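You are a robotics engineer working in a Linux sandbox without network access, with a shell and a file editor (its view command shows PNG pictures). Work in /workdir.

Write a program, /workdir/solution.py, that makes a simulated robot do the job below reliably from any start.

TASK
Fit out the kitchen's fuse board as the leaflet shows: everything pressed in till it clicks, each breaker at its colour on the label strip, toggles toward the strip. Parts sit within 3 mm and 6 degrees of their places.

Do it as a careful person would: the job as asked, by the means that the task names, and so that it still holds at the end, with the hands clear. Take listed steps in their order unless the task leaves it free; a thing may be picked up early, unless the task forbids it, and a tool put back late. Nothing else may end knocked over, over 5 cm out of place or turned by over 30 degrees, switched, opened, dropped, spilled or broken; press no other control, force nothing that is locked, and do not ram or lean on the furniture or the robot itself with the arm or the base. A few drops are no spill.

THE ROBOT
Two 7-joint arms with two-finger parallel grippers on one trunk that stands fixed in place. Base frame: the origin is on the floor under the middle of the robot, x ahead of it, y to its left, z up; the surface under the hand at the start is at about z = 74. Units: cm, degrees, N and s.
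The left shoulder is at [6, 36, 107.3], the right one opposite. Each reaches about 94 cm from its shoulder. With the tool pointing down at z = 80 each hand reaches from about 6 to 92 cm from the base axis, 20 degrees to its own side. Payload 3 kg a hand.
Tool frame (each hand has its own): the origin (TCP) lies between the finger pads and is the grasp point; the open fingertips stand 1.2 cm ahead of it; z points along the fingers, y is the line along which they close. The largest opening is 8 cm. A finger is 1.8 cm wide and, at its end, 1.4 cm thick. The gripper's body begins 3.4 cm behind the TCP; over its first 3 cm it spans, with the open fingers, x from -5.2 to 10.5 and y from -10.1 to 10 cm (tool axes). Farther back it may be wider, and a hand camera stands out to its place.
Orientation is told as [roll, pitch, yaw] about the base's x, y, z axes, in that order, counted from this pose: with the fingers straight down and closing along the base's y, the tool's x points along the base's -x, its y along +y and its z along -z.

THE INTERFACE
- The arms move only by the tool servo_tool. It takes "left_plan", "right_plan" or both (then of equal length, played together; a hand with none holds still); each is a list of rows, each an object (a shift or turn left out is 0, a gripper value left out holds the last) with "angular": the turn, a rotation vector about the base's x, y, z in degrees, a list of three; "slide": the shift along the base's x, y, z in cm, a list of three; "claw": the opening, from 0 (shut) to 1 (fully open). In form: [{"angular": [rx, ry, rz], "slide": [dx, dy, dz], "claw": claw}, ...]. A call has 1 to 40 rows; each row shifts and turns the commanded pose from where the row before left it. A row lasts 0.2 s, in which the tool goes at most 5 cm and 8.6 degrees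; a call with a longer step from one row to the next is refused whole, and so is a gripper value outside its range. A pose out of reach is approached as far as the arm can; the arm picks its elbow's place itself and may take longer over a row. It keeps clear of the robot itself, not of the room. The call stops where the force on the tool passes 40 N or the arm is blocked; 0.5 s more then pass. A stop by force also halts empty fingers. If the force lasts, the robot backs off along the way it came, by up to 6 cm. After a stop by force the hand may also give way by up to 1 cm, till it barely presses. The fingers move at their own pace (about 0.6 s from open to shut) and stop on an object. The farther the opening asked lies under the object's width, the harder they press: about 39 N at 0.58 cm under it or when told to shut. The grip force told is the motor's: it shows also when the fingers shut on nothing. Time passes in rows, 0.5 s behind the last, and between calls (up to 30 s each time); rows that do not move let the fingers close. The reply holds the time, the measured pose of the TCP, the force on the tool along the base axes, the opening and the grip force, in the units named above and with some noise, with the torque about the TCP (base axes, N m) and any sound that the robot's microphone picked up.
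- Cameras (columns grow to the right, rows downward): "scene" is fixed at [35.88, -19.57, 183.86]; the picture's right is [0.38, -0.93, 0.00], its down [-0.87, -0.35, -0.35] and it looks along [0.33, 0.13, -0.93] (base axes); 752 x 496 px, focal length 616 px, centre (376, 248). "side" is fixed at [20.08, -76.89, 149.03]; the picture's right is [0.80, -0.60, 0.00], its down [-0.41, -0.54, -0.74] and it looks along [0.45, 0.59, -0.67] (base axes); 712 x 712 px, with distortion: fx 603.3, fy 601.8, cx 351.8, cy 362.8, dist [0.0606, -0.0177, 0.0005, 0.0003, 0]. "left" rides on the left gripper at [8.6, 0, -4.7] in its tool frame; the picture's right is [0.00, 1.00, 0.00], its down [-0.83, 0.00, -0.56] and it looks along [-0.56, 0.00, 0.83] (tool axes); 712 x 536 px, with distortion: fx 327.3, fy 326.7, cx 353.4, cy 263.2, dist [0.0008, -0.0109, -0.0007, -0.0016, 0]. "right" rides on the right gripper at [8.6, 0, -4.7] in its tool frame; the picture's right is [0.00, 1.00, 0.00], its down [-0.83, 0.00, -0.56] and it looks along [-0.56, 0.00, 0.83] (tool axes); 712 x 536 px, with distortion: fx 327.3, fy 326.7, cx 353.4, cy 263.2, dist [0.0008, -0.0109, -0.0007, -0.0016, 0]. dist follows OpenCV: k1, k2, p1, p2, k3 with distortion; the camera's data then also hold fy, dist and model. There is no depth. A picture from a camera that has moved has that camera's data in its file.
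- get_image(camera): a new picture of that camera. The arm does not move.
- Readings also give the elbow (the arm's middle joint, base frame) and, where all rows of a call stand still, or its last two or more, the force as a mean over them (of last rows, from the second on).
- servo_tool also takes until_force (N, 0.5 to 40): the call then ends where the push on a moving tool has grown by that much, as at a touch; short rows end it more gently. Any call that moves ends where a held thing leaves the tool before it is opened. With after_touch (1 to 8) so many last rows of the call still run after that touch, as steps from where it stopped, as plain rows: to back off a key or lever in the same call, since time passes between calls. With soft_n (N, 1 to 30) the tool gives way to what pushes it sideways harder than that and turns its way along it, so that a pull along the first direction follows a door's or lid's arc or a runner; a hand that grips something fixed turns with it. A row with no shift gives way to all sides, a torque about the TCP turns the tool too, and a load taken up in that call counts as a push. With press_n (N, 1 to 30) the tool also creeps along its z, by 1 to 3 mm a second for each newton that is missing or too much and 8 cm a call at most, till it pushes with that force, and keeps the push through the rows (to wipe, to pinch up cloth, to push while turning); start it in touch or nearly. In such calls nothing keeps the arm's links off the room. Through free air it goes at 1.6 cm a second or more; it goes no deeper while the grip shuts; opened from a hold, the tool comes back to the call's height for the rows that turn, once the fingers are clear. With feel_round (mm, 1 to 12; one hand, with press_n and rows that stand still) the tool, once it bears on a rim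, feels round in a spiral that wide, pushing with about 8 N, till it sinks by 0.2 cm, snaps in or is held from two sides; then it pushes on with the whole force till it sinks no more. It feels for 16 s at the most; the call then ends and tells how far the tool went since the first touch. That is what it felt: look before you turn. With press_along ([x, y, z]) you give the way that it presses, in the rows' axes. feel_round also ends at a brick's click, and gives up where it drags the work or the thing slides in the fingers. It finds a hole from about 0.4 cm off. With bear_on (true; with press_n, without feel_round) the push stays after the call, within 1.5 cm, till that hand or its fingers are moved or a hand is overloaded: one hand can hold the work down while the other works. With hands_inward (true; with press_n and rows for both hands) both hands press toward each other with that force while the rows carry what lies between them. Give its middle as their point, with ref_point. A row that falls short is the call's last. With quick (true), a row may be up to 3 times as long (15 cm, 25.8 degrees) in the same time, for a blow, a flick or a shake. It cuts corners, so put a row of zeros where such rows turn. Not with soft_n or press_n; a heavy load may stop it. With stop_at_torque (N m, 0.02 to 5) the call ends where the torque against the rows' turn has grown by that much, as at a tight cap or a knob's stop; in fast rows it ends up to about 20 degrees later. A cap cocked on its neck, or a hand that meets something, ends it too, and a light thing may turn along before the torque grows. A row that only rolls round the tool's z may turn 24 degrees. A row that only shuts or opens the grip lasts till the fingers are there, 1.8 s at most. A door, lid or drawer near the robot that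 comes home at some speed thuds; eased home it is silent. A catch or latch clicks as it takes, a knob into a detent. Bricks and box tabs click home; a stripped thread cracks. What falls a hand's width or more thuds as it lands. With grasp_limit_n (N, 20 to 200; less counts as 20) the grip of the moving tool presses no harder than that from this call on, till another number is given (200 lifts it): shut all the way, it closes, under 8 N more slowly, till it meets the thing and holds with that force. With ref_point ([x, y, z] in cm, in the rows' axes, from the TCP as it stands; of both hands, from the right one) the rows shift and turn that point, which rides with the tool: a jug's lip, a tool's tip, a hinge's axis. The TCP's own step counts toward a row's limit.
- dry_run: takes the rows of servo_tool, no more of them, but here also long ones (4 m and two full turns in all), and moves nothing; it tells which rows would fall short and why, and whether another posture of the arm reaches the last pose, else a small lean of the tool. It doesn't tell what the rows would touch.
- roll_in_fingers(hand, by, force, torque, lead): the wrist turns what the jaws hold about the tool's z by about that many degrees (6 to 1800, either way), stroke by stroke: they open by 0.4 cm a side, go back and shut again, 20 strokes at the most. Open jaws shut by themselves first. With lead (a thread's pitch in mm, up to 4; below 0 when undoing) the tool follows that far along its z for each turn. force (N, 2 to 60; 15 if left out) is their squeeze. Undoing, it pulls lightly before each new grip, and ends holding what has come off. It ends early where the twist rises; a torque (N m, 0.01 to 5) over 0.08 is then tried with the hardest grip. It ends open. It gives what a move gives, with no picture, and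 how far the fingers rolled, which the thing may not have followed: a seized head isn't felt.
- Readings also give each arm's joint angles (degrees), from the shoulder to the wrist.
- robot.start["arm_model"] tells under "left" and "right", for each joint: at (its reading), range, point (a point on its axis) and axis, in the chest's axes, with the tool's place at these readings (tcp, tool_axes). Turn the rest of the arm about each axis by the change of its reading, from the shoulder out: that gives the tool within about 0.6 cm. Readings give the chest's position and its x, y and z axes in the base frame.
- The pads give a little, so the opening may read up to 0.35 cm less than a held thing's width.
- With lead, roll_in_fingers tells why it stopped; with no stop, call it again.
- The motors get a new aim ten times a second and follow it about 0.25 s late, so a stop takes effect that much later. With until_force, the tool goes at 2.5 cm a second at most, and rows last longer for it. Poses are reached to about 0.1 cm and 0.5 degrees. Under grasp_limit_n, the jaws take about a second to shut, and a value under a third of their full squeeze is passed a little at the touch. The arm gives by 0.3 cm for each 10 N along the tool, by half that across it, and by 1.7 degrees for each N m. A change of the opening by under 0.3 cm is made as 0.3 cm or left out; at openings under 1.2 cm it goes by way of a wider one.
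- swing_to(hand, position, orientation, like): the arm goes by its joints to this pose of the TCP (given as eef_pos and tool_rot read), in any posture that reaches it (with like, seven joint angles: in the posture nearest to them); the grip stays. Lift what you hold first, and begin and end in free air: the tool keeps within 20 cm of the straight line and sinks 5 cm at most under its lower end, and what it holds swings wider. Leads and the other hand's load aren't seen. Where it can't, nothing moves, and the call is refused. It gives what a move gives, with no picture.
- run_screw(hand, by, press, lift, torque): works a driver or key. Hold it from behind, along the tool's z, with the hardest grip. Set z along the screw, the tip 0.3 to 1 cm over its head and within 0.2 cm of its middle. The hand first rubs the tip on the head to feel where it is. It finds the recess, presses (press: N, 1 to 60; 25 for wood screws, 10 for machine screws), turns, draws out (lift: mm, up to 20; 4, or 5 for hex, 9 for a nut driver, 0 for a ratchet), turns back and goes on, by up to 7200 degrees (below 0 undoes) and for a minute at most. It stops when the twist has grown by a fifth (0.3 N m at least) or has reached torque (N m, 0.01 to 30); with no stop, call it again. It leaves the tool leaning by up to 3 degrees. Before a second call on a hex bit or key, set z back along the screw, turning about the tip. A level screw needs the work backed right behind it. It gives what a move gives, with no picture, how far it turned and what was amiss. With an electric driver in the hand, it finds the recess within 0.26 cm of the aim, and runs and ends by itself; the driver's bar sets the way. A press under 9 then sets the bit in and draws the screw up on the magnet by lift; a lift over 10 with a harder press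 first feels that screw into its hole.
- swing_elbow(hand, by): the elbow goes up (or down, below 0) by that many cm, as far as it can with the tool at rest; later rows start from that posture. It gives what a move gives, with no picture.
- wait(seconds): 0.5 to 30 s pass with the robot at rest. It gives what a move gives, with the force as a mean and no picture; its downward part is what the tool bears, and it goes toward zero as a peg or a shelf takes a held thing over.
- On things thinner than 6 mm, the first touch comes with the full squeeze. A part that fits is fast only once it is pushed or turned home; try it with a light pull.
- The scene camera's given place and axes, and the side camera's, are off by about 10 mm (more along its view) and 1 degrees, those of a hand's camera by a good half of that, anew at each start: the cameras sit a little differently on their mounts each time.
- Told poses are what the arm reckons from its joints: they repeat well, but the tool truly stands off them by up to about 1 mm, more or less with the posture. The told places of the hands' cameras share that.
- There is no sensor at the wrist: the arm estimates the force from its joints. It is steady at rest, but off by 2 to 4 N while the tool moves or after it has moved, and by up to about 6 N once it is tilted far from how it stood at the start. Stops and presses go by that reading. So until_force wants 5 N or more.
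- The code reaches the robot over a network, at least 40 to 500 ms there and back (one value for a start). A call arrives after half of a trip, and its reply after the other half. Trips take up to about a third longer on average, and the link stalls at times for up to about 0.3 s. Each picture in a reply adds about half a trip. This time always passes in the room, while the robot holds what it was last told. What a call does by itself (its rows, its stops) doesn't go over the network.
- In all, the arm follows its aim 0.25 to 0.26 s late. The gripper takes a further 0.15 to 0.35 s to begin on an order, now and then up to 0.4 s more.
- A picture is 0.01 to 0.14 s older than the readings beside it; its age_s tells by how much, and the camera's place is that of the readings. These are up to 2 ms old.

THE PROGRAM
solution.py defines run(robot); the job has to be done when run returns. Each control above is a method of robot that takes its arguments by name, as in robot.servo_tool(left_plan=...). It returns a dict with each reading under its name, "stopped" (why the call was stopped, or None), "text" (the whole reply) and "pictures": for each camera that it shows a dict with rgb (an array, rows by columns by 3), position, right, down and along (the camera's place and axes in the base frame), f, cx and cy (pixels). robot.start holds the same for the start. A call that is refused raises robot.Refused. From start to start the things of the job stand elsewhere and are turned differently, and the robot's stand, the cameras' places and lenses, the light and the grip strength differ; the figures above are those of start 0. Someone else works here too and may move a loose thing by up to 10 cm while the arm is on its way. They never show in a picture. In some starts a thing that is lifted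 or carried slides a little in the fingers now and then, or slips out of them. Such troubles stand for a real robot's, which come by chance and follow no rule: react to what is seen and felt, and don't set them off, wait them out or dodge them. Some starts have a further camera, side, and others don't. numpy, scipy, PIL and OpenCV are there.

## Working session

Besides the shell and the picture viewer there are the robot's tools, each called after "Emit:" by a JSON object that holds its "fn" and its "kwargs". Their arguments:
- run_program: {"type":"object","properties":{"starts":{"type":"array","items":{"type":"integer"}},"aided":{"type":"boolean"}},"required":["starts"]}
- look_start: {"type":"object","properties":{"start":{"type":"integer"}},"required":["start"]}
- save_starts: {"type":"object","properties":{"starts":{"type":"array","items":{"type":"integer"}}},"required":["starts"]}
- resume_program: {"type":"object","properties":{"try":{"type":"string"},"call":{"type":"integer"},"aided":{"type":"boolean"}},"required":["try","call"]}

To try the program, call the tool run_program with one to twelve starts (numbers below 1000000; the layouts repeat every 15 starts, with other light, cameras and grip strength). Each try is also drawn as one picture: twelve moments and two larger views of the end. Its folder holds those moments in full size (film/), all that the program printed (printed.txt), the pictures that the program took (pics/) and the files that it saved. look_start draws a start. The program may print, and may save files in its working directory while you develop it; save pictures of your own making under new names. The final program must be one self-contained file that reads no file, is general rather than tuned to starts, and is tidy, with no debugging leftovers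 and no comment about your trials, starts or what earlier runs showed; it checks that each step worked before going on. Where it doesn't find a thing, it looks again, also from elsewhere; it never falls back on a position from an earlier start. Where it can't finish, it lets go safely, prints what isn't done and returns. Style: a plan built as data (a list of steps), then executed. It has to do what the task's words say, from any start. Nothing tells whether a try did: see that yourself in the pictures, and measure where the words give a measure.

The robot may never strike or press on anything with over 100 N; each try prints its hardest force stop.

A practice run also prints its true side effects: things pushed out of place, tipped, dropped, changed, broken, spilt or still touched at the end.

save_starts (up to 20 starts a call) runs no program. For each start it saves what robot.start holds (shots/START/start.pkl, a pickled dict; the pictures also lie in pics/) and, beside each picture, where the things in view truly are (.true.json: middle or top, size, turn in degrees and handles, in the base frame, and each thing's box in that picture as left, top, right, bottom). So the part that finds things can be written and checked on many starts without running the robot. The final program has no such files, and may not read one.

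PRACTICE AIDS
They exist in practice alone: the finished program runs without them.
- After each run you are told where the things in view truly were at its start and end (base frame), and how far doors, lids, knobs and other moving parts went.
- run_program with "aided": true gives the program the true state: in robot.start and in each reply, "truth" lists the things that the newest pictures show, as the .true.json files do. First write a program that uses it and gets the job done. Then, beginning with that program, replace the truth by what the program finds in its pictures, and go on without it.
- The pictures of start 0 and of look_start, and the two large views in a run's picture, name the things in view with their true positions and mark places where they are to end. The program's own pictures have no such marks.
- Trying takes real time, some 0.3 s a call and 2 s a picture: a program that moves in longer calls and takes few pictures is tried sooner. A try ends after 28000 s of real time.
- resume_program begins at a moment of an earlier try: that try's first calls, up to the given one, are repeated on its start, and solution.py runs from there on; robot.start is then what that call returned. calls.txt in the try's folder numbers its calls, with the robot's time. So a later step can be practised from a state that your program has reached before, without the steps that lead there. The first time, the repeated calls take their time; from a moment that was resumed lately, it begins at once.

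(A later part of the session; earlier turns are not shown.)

Emit:
{"fn": "run_program", "kwargs": {"starts": [44,59,64,65,56,17,69,70,71,72,73,75], "aided": true}}

```text
start 44: the program ran to its end; ended at 1168 s after 581 calls; force stops 0; side effects: none; picture: runs/024_start44/film.png
truly, at the start (base frame, cm): cable grommet middle [77.6, 29.3, 74.8], turned -119.0 degrees; cable grommet middle [72.6, -54.3, 74.8], turned -91.0 degrees; cable grommet middle [77.4, -60.2, 74.8], turned -69.0 degrees; green earth bar middle [93.6, -36.8, 75.2], turned -106.0 degrees; blue neutral bar middle [84.5, 5.3, 75.2], turned -74.0 degrees; blue neutral bar middle [80.8, 18.3, 75.2], turned -97.0 degrees; red main switch middle [72.4, 6.8, 77.6], turned -84.0 degrees; black trip switch middle [60.0, 2.2, 77.6], turned -82.0 degrees; purple breaker middle [59.2, -47.7, 77.6], turned -95.0 degrees; blue breaker middle [61.7, 8.2, 77.6], turned -107.0 degrees; orange breaker middle [75.8, -45.8, 77.6], turned -80.0 degrees; green breaker middle [73.6, 19.9, 77.6], turned -78.0 degrees; white blank middle [65.8, 26.2, 77.3], turned -102.0 degrees; black trip switch middle [76.6, -38.6, 77.6], turned -95.0 degrees; purple breaker middle [61.7, 15.4, 77.6], turned -81.0 degrees; purple breaker middle [64.6, -53.2, 77.6], turned -99.0 degrees
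truly, at the end (base frame, cm): cable grommet middle [83.2, -27.0, 75.7], turned -44.0 degrees; cable grommet middle [83.2, -17.0, 75.7], turned -128.0 degrees; cable grommet middle [83.2, -7.0, 75.7], turned -127.0 degrees; green earth bar middle [78.6, -7.0, 76.8], turned -90.0 degrees; blue neutral bar middle [78.6, -27.0, 76.8], turned -90.0 degrees; blue neutral bar middle [78.6, -17.0, 76.8], turned -90.0 degrees; red main switch middle [71.5, -4.4, 79.4], turned -90.0 degrees; black trip switch middle [71.5, -20.6, 79.4], turned -90.0 degrees; purple breaker middle [71.5, -10.7, 79.4], turned -90.0 degrees; blue breaker middle [71.5, -12.5, 79.4], turned -90.0 degrees; orange breaker middle [71.5, -14.3, 79.4], turned -90.0 degrees; green breaker middle [71.5, -28.7, 79.4], turned -90.0 degrees; white blank middle [71.5, -30.5, 79.1], turned -90.0 degrees; black trip switch middle [71.5, -8.0, 79.4], turned -90.0 degrees; purple breaker middle [71.5, -25.1, 79.4], turned -90.0 degrees; purple breaker middle [71.5, -23.3, 79.4], turned -90.0 degrees
All parts clicked home.
real 2703 s, 581 calls

start 59: the program ran to its end; ended at 2076 s after 906 calls; force stops 1, the hardest at 40 N; side effects: none; picture: runs/024_start59/film.png
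truly, at the start (base frame, cm): cable grommet middle [77.6, 29.3, 74.8], turned -119.0 degrees; cable grommet middle [72.6, -54.3, 74.8], turned -91.0 degrees; cable grommet middle [77.4, -60.2, 74.8], turned -69.0 degrees; green earth bar middle [93.6, -36.8, 75.2], turned -106.0 degrees; blue neutral bar middle [84.5, 5.3, 75.2], turned -74.0 degrees; blue neutral bar middle [80.8, 18.3, 75.2], turned -97.0 degrees; red main switch middle [72.4, 6.8, 77.6], turned -84.0 degrees; black trip switch middle [60.0, 2.2, 77.6], turned -82.0 degrees; purple breaker middle [59.2, -47.7, 77.6], turned -95.0 degrees; blue breaker middle [61.7, 8.2, 77.6], turned -107.0 degrees; orange breaker middle [75.8, -45.8, 77.6], turned -80.0 degrees; green breaker middle [73.6, 19.9, 77.6], turned -78.0 degrees; white blank middle [65.8, 26.2, 77.3], turned -102.0 degrees; black trip switch middle [76.6, -38.6, 77.6], turned -95.0 degrees; purple breaker middle [61.7, 15.4, 77.6], turned -81.0 degrees; purple breaker middle [64.6, -53.2, 77.6], turned -99.0 degrees
truly, at the end (base frame, cm): cable grommet middle [83.2, -27.0, 75.7], turned -45.0 degrees; cable grommet middle [83.2, -17.0, 75.7], turned -135.0 degrees; cable grommet middle [83.2, -7.0, 75.7], turned -124.0 degrees; green earth bar middle [78.6, -7.0, 76.8], turned -90.0 degrees; blue neutral bar middle [78.6, -27.0, 76.8], turned -90.0 degrees; blue neutral bar middle [78.6, -17.0, 76.8], turned -90.0 degrees; red main switch middle [71.5, -4.4, 79.4], turned -90.0 degrees; black trip switch middle [71.5, -8.0, 79.4], turned -90.0 degrees; purple breaker middle [71.5, -10.7, 79.4], turned -90.0 degrees; blue breaker middle [71.5, -12.5, 79.4], turned -90.0 degrees; orange breaker middle [71.5, -14.3, 79.4],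 turned -90.0 degrees; green breaker middle [71.5, -28.7, 79.4], turned -90.0 degrees; white blank middle [71.5, -30.5, 79.1], turned -90.0 degrees; black trip switch middle [71.5, -20.6, 79.4], turned -90.0 degrees; purple breaker middle [71.5, -25.1, 79.4], turned -90.0 degrees; purple breaker middle [71.5, -23.3, 79.4], turned -90.0 degrees
left rib: the part left the fingers; looking again.
left rib: the part left the fingers; looking again.
left rib: the green bar is not where it was seen; looking again.
All parts clicked home.
real 3924 s, 906 calls

start 64: the program ran to its end; ended at 1425 s after 694 calls; force stops 0; side effects: none; picture: runs/024_start64/film.png
truly, at the start (base frame, cm): cable grommet middle [77.5, 28.3, 74.8], turned -97.0 degrees; cable grommet middle [72.8, -62.0, 74.8], turned -92.0 degrees; cable grommet middle [91.8, -56.7, 74.8], turned -118.0 degrees; green earth bar middle [88.4, -40.0, 75.2], turned -72.0 degrees; blue neutral bar middle [82.3, 8.8, 75.2], turned -76.0 degrees; blue neutral bar middle [85.1, 22.7, 75.2], turned -65.0 degrees; red main switch middle [74.3, 7.4, 77.6], turned -85.0 degrees; black trip switch middle [63.9, 6.5, 77.6], turned -114.0 degrees; purple breaker middle [59.4, -46.2, 77.6], turned -77.0 degrees; blue breaker middle [60.6, 17.9, 77.6], turned -86.0 degrees; orange breaker middle [76.0, -48.0, 77.6], turned -112.0 degrees; green breaker middle [71.1, 20.9, 77.6], turned -87.0 degrees; white blank middle [59.7, 27.2, 77.3], turned -76.0 degrees; black trip switch middle [75.6, -37.8, 77.6], turned -82.0 degrees; purple breaker middle [63.2, 13.1, 77.6], turned -94.0 degrees; purple breaker middle [59.0, -53.5, 77.6], turned -95.0 degrees
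truly, at the end (base frame, cm): cable grommet middle [83.2, -17.0, 75.7], turned -57.0 degrees; cable grommet middle [83.2, -7.0, 75.7], turned 169.0 degrees; cable grommet middle [83.2, -27.0, 75.7], turned -176.0 degrees; green earth bar middle [78.6, -7.0, 76.8], turned -90.0 degrees; blue neutral bar middle [78.6, -27.0, 76.8], turned -90.0 degrees; blue neutral bar middle [78.6, -17.0, 76.8], turned -90.0 degrees; red main switch middle [71.5, -4.4, 79.4], turned -90.0 degrees; black trip switch middle [71.5, -8.0, 79.4], turned -90.0 degrees; purple breaker middle [71.5, -23.3, 79.4], turned -90.0 degrees; blue breaker middle [71.5, -12.5, 79.4], turned -90.0 degrees; orange breaker middle [71.5, -14.3, 79.4], turned -90.0 degrees; green breaker middle [71.5, -28.7, 79.4], turned -90.0 degrees; white blank middle [71.5, -30.5, 79.1], turned -90.0 degrees; black trip switch middle [71.5, -20.6, 79.4], turned -90.0 degrees; purple breaker middle [71.5, -25.1, 79.4], turned -90.0 degrees; purple breaker middle [71.5, -10.7, 79.4], turned -90.0 degrees
left hole: the fingers did not close on the grommet as they should; looking again.
left rib: the part left the fingers; looking again.
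All parts clicked home.
real 2886 s, 694 calls

start 65: the program ran to its end; ended at 1577 s after 643 calls; force stops 0; side effects: none; picture: runs/024_start65/film.png
truly, at the start (base frame, cm): cable grommet middle [74.5, 25.5, 74.8], turned -90.0 degrees; cable grommet middle [65.1, -58.3, 74.8], turned -86.0 degrees; cable grommet middle [93.1, -47.9, 74.8], turned -96.0 degrees; green earth bar middle [89.1, -33.1, 75.2], turned -77.0 degrees; blue neutral bar middle [91.0, 11.3, 75.2], turned -70.0 degrees; blue neutral bar middle [83.9, 21.3, 75.2], turned -69.0 degrees; red main switch middle [77.3, 4.8, 77.6], turned -83.0 degrees; black trip switch middle [63.1, 4.2, 77.6], turned -65.0 degrees; purple breaker middle [61.6, -47.6, 77.6], turned -80.0 degrees; blue breaker middle [61.1, 17.0, 77.6], turned -86.0 degrees; orange breaker middle [74.0, -44.7, 77.6], turned -94.0 degrees; green breaker middle [72.1, 21.4, 77.6], turned -89.0 degrees; white blank middle [73.6, 31.2, 77.3], turned -117.0 degrees; black trip switch middle [73.2, -39.0, 77.6], turned -110.0 degrees; purple breaker middle [64.7, 12.0, 77.6], turned -107.0 degrees; purple breaker middle [62.8, -52.8, 77.6], turned -74.0 degrees
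truly, at the end (base frame, cm): cable grommet middle [83.2, -17.0, 75.7], turned -175.0 degrees; cable grommet middle [83.2, -7.0, 75.7], turned -145.0 degrees; cable grommet middle [83.2, -27.0, 75.7], turned -68.0 degrees; green earth bar middle [78.6, -7.0, 76.8], turned -90.0 degrees; blue neutral bar middle [78.6, -27.0, 76.8], turned -90.0 degrees; blue neutral bar middle [78.6, -17.0, 76.8], turned -90.0 degrees; red main switch middle [71.5, -4.4, 79.4], turned -90.0 degrees; black trip switch middle [71.5, -20.6, 79.4], turned -90.0 degrees; purple breaker middle [71.5, -10.7, 79.4], turned -90.0 degrees; blue breaker middle [71.5, -12.5, 79.4], turned -89.0 degrees; orange breaker middle [71.5, -14.3, 79.4], turned -90.0 degrees; green breaker middle [71.5, -28.7, 79.4], turned -90.0 degrees; white blank middle [71.5, -30.5, 79.1], turned -90.0 degrees; black trip switch middle [71.5, -8.0, 79.4], turned -90.0 degrees; purple breaker middle [71.5, -25.1, 79.4], turned -90.0 degrees; purple breaker middle [71.5, -23.3, 79.4], turned -90.0 degrees
right hole: the fingers did not close on the grommet as they should; looking again.
All parts clicked home.
real 3081 s, 643 calls

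start 56: the simulator could not run this start; take another

start 17: the program ran to its end; ended at 2767 s after 1038 calls; force stops 1, the hardest at 42 N; side effects: none; picture: runs/024_start17/film.png
truly, at the start (base frame, cm): cable grommet middle [80.3, 27.6, 74.8], turned -96.0 degrees; cable grommet middle [60.3, -57.8, 74.8], turned -119.0 degrees; cable grommet middle [84.0, -40.5, 74.8], turned -52.0 degrees; green earth bar middle [90.7, -39.8, 75.2], turned -114.0 degrees; blue neutral bar middle [81.6, 14.1, 75.2], turned -94.0 degrees; blue neutral bar middle [93.7, 22.2, 75.2], turned -54.0 degrees; red main switch middle [73.6, 4.6, 77.6], turned -87.0 degrees; black trip switch middle [60.8, 6.5, 77.6], turned -77.0 degrees; purple breaker middle [64.4, -49.3, 77.6], turned -91.0 degrees; blue breaker middle [60.3, 18.2, 77.6], turned -91.0 degrees; orange breaker middle [71.1, -45.3, 77.6], turned -95.0 degrees; green breaker middle [79.0, 21.4, 77.6], turned -92.0 degrees; white blank middle [63.8, 25.4, 77.3], turned -92.0 degrees; black trip switch middle [73.4, -38.2, 77.6], turned -86.0 degrees; purple breaker middle [62.6, 12.2, 77.6], turned -81.0 degrees; purple breaker middle [60.2, -52.8, 77.6], turned -90.0 degrees
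truly, at the end (base frame, cm): cable grommet middle [83.2, -27.0, 75.7], turned -55.0 degrees; cable grommet middle [83.2, -7.0, 75.7], turned -173.0 degrees; cable grommet middle [83.2, -17.0, 75.7], turned 3.0 degrees; green earth bar middle [78.6, -7.0, 76.8], turned -90.0 degrees; blue neutral bar middle [78.6, -27.0, 76.8], turned -90.0 degrees; blue neutral bar middle [78.6, -17.0, 76.8], turned -90.0 degrees; red main switch middle [71.5, -4.4, 79.4], turned -90.0 degrees; black trip switch middle [71.5, -20.6, 79.4], turned -90.0 degrees; purple breaker middle [71.5, -10.7, 79.4], turned -90.0 degrees; blue breaker middle [71.5, -12.5, 79.4], turned -90.0 degrees; orange breaker middle [71.5, -14.3, 79.4], turned -89.0 degrees; green breaker middle [71.5, -28.7, 79.4], turned -90.0 degrees; white blank middle [71.5, -30.5, 79.1], turned -89.0 degrees; black trip switch middle [71.5, -8.0, 79.4], turned -90.0 degrees; purple breaker middle [71.5, -25.1, 79.4], turned -90.0 degrees; purple breaker middle [71.5, -23.3, 79.4], turned -90.0 degrees
left rib: the part left the fingers; looking again.
label 2 of the strip: the part left the fingers; looking again.
label 5 of the strip: the part left the fingers; looking again.
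label 5 of the strip: the part left the fingers; looking again.
label 8 of the strip: the arm did not get there; looking again.
All parts clicked home.
real 4638 s, 1038 calls

start 69: the program ran to its end; ended at 1805 s after 780 calls; force stops 0; side effects: none; picture: runs/024_start69/film.png
truly, at the start (base frame, cm): cable grommet middle [70.4, 12.0, 74.8], turned -87.0 degrees; cable grommet middle [68.3, -59.8, 74.8], turned -73.0 degrees; cable grommet middle [81.5, -55.5, 74.8], turned -62.0 degrees; green earth bar middle [93.1, -43.8, 75.2], turned -93.0 degrees; blue neutral bar middle [85.9, 5.6, 75.2], turned -64.0 degrees; blue neutral bar middle [92.5, 20.5, 75.2], turned -74.0 degrees; red main switch middle [72.6, 4.4, 77.6], turned -112.0 degrees; black trip switch middle [61.7, 2.1, 77.6], turned -90.0 degrees; purple breaker middle [61.0, -46.0, 77.6], turned -91.0 degrees; blue breaker middle [62.9, 19.3, 77.6], turned -117.0 degrees; orange breaker middle [61.4, -35.3, 77.6], turned -117.0 degrees; green breaker middle [73.2, 17.8, 77.6], turned -74.0 degrees; white blank middle [62.8, 29.0, 77.3], turned -63.0 degrees; black trip switch middle [78.0, -42.0, 77.6], turned -101.0 degrees; purple breaker middle [59.0, 11.9, 77.6], turned -85.0 degrees; purple breaker middle [62.3, -54.1, 77.6], turned -71.0 degrees
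truly, at the end (base frame, cm): cable grommet middle [83.2, -27.0, 75.7], turned -147.0 degrees; cable grommet middle [83.2, -7.0, 75.7], turned -155.0 degrees; cable grommet middle [83.2, -17.0, 75.7], turned -75.0 degrees; green earth bar middle [78.6, -7.0, 76.8], turned -90.0 degrees; blue neutral bar middle [78.6, -27.0, 76.8], turned -90.0 degrees; blue neutral bar middle [78.6, -17.0, 76.8], turned -90.0 degrees; red main switch middle [71.5, -4.4, 79.4], turned -90.0 degrees; black trip switch middle [71.5, -20.6, 79.4], turned -90.0 degrees; purple breaker middle [71.5, -23.3, 79.4], turned -90.0 degrees; blue breaker middle [71.5, -12.5, 79.4], turned -90.0 degrees; orange breaker middle [71.5, -14.3, 79.4], turned -90.0 degrees; green breaker middle [71.5, -28.7, 79.4], turned -90.0 degrees; white blank middle [71.5, -30.5, 79.1], turned -90.0 degrees; black trip switch middle [71.5, -8.0, 79.4], turned -90.0 degrees; purple breaker middle [71.5, -10.7, 79.4], turned -90.0 degrees; purple breaker middle [71.5, -25.1, 79.4], turned -90.0 degrees
left rib: the green bar is not where it was seen; looking again.
label 4 of the strip: the part left the fingers; looking again.
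label 12 of the strip: the part left the fingers; looking again.
All parts clicked home.
real 3611 s, 780 calls

start 70: the program ran to its end; ended at 1298 s after 624 calls; force stops 1, the hardest at 43 N; side effects: none; picture: runs/024_start70/film.png
truly, at the start (base frame, cm): cable grommet middle [75.5, 29.5, 74.8], turned -52.0 degrees; cable grommet middle [67.5, -65.6, 74.8], turned -78.0 degrees; cable grommet middle [74.4, -46.9, 74.8], turned -97.0 degrees; green earth bar middle [84.3, -37.7, 75.2], turned -117.0 degrees; blue neutral bar middle [72.2, 9.9, 75.2], turned -94.0 degrees; blue neutral bar middle [85.8, 23.3, 75.2], turned -112.0 degrees; red main switch middle [76.0, 2.2, 77.6], turned -91.0 degrees; black trip switch middle [59.1, 5.9, 77.6], turned -89.0 degrees; purple breaker middle [63.0, -48.9, 77.6], turned -110.0 degrees; blue breaker middle [64.4, 18.1, 77.6], turned -83.0 degrees; orange breaker middle [82.4, -50.1, 77.6], turned -90.0 degrees; green breaker middle [74.6, 17.1, 77.6], turned -98.0 degrees; white blank middle [63.2, 24.4, 77.3], turned -98.0 degrees; black trip switch middle [73.4, -40.6, 77.6], turned -80.0 degrees; purple breaker middle [61.3, 12.4, 77.6], turned -108.0 degrees; purple breaker middle [62.9, -54.5, 77.6], turned -89.0 degrees
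truly, at the end (base frame, cm): cable grommet middle [83.2, -27.0, 75.7], turned 8.0 degrees; cable grommet middle [83.2, -7.0, 75.7], turned -123.0 degrees; cable grommet middle [83.2, -17.0, 75.7], turned 139.0 degrees; green earth bar middle [78.6, -7.0, 76.8], turned -90.0 degrees; blue neutral bar middle [78.6, -27.0, 76.8], turned -90.0 degrees; blue neutral bar middle [78.6, -17.0, 76.8], turned -90.0 degrees; red main switch middle [71.5, -4.4, 79.4], turned -90.0 degrees; black trip switch middle [71.5, -8.0, 79.4], turned -90.0 degrees; purple breaker middle [71.5, -10.7, 79.4], turned -90.0 degrees; blue breaker middle [71.5, -12.5, 79.4], turned -90.0 degrees; orange breaker middle [71.5, -14.3, 79.4], turned -90.0 degrees; green breaker middle [71.5, -28.7, 79.4], turned -90.0 degrees; white blank middle [71.5, -30.5, 79.1], turned -89.0 degrees; black trip switch middle [71.5, -20.6, 79.4], turned -90.0 degrees; purple breaker middle [71.5, -23.3, 79.4], turned -90.0 degrees; purple breaker middle [71.5, -25.1, 79.4], turned -90.0 degrees
middle rib: the blue bar is not where it was seen; looking again.
All parts clicked home.
real 2806 s, 624 calls

start 71: the program ran to its end; ended at 1260 s after 571 calls; force stops 0; side effects: none; picture: runs/024_start71/film.png
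truly, at the start (base frame, cm): cable grommet middle [76.8, 25.8, 74.8], turned -105.0 degrees; cable grommet middle [67.7, -64.0, 74.8], turned -82.0 degrees; cable grommet middle [87.4, -45.6, 74.8], turned -77.0 degrees; green earth bar middle [83.2, -42.8, 75.2], turned -88.0 degrees; blue neutral bar middle [85.9, 6.2, 75.2], turned -96.0 degrees; blue neutral bar middle [83.9, 22.2, 75.2], turned -109.0 degrees; red main switch middle [78.8, 5.9, 77.6], turned -75.0 degrees; black trip switch middle [62.0, 3.9, 77.6], turned -92.0 degrees; purple breaker middle [62.4, -47.8, 77.6], turned -71.0 degrees; blue breaker middle [59.1, 20.7, 77.6], turned -83.0 degrees; orange breaker middle [74.8, -47.4, 77.6], turned -88.0 degrees; green breaker middle [74.4, 20.6, 77.6], turned -84.0 degrees; white blank middle [65.2, 29.9, 77.3], turned -95.0 degrees; black trip switch middle [75.7, -39.6, 77.6], turned -92.0 degrees; purple breaker middle [60.1, 15.4, 77.6], turned -80.0 degrees; purple breaker middle [63.4, -53.4, 77.6], turned -101.0 degrees
truly, at the end (base frame, cm): cable grommet middle [83.2, -27.0, 75.7], turned -57.0 degrees; cable grommet middle [83.2, -7.0, 75.7], turned -127.0 degrees; cable grommet middle [83.2, -17.0, 75.7], turned -70.0 degrees; green earth bar middle [78.6, -7.0, 76.8], turned -90.0 degrees; blue neutral bar middle [78.6, -27.0, 76.8], turned -90.0 degrees; blue neutral bar middle [78.6, -17.0, 76.8], turned -90.0 degrees; red main switch middle [71.5, -4.4, 79.4], turned -90.0 degrees; black trip switch middle [71.5, -8.0, 79.4], turned -90.0 degrees; purple breaker middle [71.5, -25.1, 79.4], turned -90.0 degrees; blue breaker middle [71.5, -12.5, 79.4], turned -90.0 degrees; orange breaker middle [71.5, -14.3, 79.4],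 turned -90.0 degrees; green breaker middle [71.5, -28.7, 79.4], turned -91.0 degrees; white blank middle [71.5, -30.5, 79.1], turned -90.0 degrees; black trip switch middle [71.5, -20.6, 79.4], turned -90.0 degrees; purple breaker middle [71.5, -23.3, 79.4], turned -90.0 degrees; purple breaker middle [71.5, -10.7, 79.4], turned -90.0 degrees
All parts clicked home.
real 2755 s, 571 calls

start 72: the program ran to its end; ended at 1212 s after 598 calls; force stops 0; side effects: none; picture: runs/024_start72/film.png
truly, at the start (base frame, cm): cable grommet middle [83.9, 19.1, 74.8], turned -80.0 degrees; cable grommet middle [65.4, -60.9, 74.8], turned -94.0 degrees; cable grommet middle [86.4, -57.9, 74.8], turned -101.0 degrees; green earth bar middle [86.6, -38.7, 75.2], turned -98.0 degrees; blue neutral bar middle [84.1, 7.1, 75.2], turned -73.0 degrees; blue neutral bar middle [90.1, 17.1, 75.2], turned -99.0 degrees; red main switch middle [73.3, 8.0, 77.6], turned -98.0 degrees; black trip switch middle [62.5, 4.0, 77.6], turned -53.0 degrees; purple breaker middle [60.7, -46.5, 77.6], turned -84.0 degrees; blue breaker middle [63.2, 20.1, 77.6], turned -89.0 degrees; orange breaker middle [72.2, -48.2, 77.6], turned -94.0 degrees; green breaker middle [76.5, 19.4, 77.6], turned -96.0 degrees; white blank middle [65.4, 30.3, 77.3], turned -98.0 degrees; black trip switch middle [75.9, -41.0, 77.6], turned -64.0 degrees; purple breaker middle [62.9, 14.5, 77.6], turned -105.0 degrees; purple breaker middle [59.2, -54.4, 77.6], turned -105.0 degrees
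truly, at the end (base frame, cm): cable grommet middle [83.2, -27.0, 75.7], turned -96.0 degrees; cable grommet middle [83.2, -7.0, 75.7], turned -162.0 degrees; cable grommet middle [83.2, -17.0, 75.7], turned -107.0 degrees; green earth bar middle [78.6, -7.0, 76.8], turned -90.0 degrees; blue neutral bar middle [78.6, -27.0, 76.8], turned -90.0 degrees; blue neutral bar middle [78.6, -17.0, 76.8], turned -90.0 degrees; red main switch middle [71.5, -4.4, 79.4], turned -90.0 degrees; black trip switch middle [71.5, -8.0, 79.4], turned -90.0 degrees; purple breaker middle [71.5, -23.3, 79.4], turned -90.0 degrees; blue breaker middle [71.5, -12.5, 79.4], turned -90.0 degrees; orange breaker middle [71.5, -14.3, 79.4], turned -90.0 degrees; green breaker middle [71.5, -28.7, 79.4], turned -90.0 degrees; white blank middle [71.5, -30.5, 79.1], turned -90.0 degrees; black trip switch middle [71.5, -20.6, 79.4], turned -90.0 degrees; purple breaker middle [71.5, -25.1, 79.4], turned -90.0 degrees; purple breaker middle [71.5, -10.7, 79.4], turned -90.0 degrees
middle rib: the part left the fingers; looking again.
All parts clicked home.
real 2694 s, 598 calls

start 73: the simulator could not run this start; take another

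start 75: the program ran to its end; ended at 3002 s after 1234 calls; force stops 1, the hardest at 44 N; side effects: none; picture: runs/024_start75/film.png
truly, at the start (base frame, cm): cable grommet middle [75.0, 25.3, 74.8], turned -89.0 degrees; cable grommet middle [63.1, -57.7, 74.8], turned -113.0 degrees; cable grommet middle [86.3, -57.7, 74.8], turned -99.0 degrees; green earth bar middle [94.5, -38.2, 75.2], turned -99.0 degrees; blue neutral bar middle [88.1, 11.6, 75.2], turned -63.0 degrees; blue neutral bar middle [82.4, 25.5, 75.2], turned -110.0 degrees; red main switch middle [78.1, 4.5, 77.6], turned -78.0 degrees; black trip switch middle [64.2, 5.4, 77.6], turned -118.0 degrees; purple breaker middle [59.8, -45.3, 77.6], turned -81.0 degrees; blue breaker middle [62.7, 19.9, 77.6], turned -96.0 degrees; orange breaker middle [73.2, -48.0, 77.6], turned -65.0 degrees; green breaker middle [77.2, 19.3, 77.6], turned -92.0 degrees; white blank middle [63.9, 28.7, 77.3], turned -53.0 degrees; black trip switch middle [74.5, -39.4, 77.6], turned -75.0 degrees; purple breaker middle [63.1, 12.5, 77.6], turned -73.0 degrees; purple breaker middle [62.1, -52.4, 77.6], turned -78.0 degrees
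truly, at the end (base frame, cm): cable grommet middle [83.2, -27.0, 75.7], turned -60.0 degrees; cable grommet middle [83.2, -7.0, 75.7], turned 92.0 degrees; cable grommet middle [83.2, -17.0, 75.7], turned -48.0 degrees; green earth bar middle [78.6, -7.0, 76.8], turned -90.0 degrees; blue neutral bar middle [78.6, -27.0, 76.8], turned -90.0 degrees; blue neutral bar middle [78.6, -17.0, 76.8], turned -90.0 degrees; red main switch middle [71.5, -4.4, 79.4], turned -90.0 degrees; black trip switch middle [71.5, -8.0, 79.4], turned -90.0 degrees; purple breaker middle [71.5, -10.7, 79.4], turned -90.0 degrees; blue breaker middle [71.5, -12.5, 79.4], turned -90.0 degrees; orange breaker middle [71.5, -14.3, 79.4], turned -90.0 degrees; green breaker middle [71.5, -28.7, 79.4], turned -90.0 degrees; white blank middle [71.5, -17.9, 79.0], turned -90.0 degrees; black trip switch middle [71.5, -20.6, 79.4], turned -90.0 degrees; purple breaker middle [71.5, -25.1, 79.4], turned -90.0 degrees; purple breaker middle [71.5, -23.3, 79.4], turned -90.0 degrees
middle hole: the part left the fingers; looking again.
left rib: the fingers did not close on the green bar as they should; looking again.
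label 2 of the strip: the part left the fingers; looking again.
label 5 of the strip: the part left the fingers; looking again.
label 8 of the strip: the part left the fingers; looking again.
label 8 of the strip: the part left the fingers; looking again.
All parts clicked home.
real 5141 s, 1234 calls
```

```bash
cd /workdir; ls -d runs/024*; for s in 56 73; do ls runs/024_start$s 2>&1 | head; tail -3 runs/024_start$s/log.txt 2>/dev/null | cut -c1-220; done; dmesg 2>/dev/null | tail -5; df -h /workdir | tail -1; du -sh runs
```

```text
runs/024_start17
runs/024_start44
runs/024_start56
runs/024_start59
runs/024_start64
runs/024_start65
runs/024_start69
runs/024_start70
runs/024_start71
runs/024_start72
runs/024_start73
runs/024_start75
log.txt
pics
printed.txt
solution.py
    c162 elbow left [26.6, 54.3, 16.9, 52.5, -14.2, 75.0, -49.2] None
    c164 l n14  [70.1, -16.66, 93.65] [-0.3, 19.9, -170.3] F [1.2, -0.5, 0.1] op 7.97 0.0 t 405.4 
    c165 elbow left [40.4, 57.8, 3.6, 52.2, -21.8, 59.2, -118.8] None
log.txt
pics
printed.txt
solution.py
    c186 l n15  [84.56, 30.51, 83.54] [-0.3, -0.1, -4.1] F [1.5, 1.5, 0.6] op 8.01 0.0 t 402.1 
    c188 l n15  [84.64, 32.24, 83.56] [0.3, 0.0, 86.0] F [-0.2, 1.1, 0.6] op 8.01 0.1 t 406.1 
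    c189 elbow left [10.8, 64.7, -15.6, 52.3, 15.5, 64.9, 83.3] None
/dev/vda        252G  5.5G   76G   7% /
3.8G	runs
```

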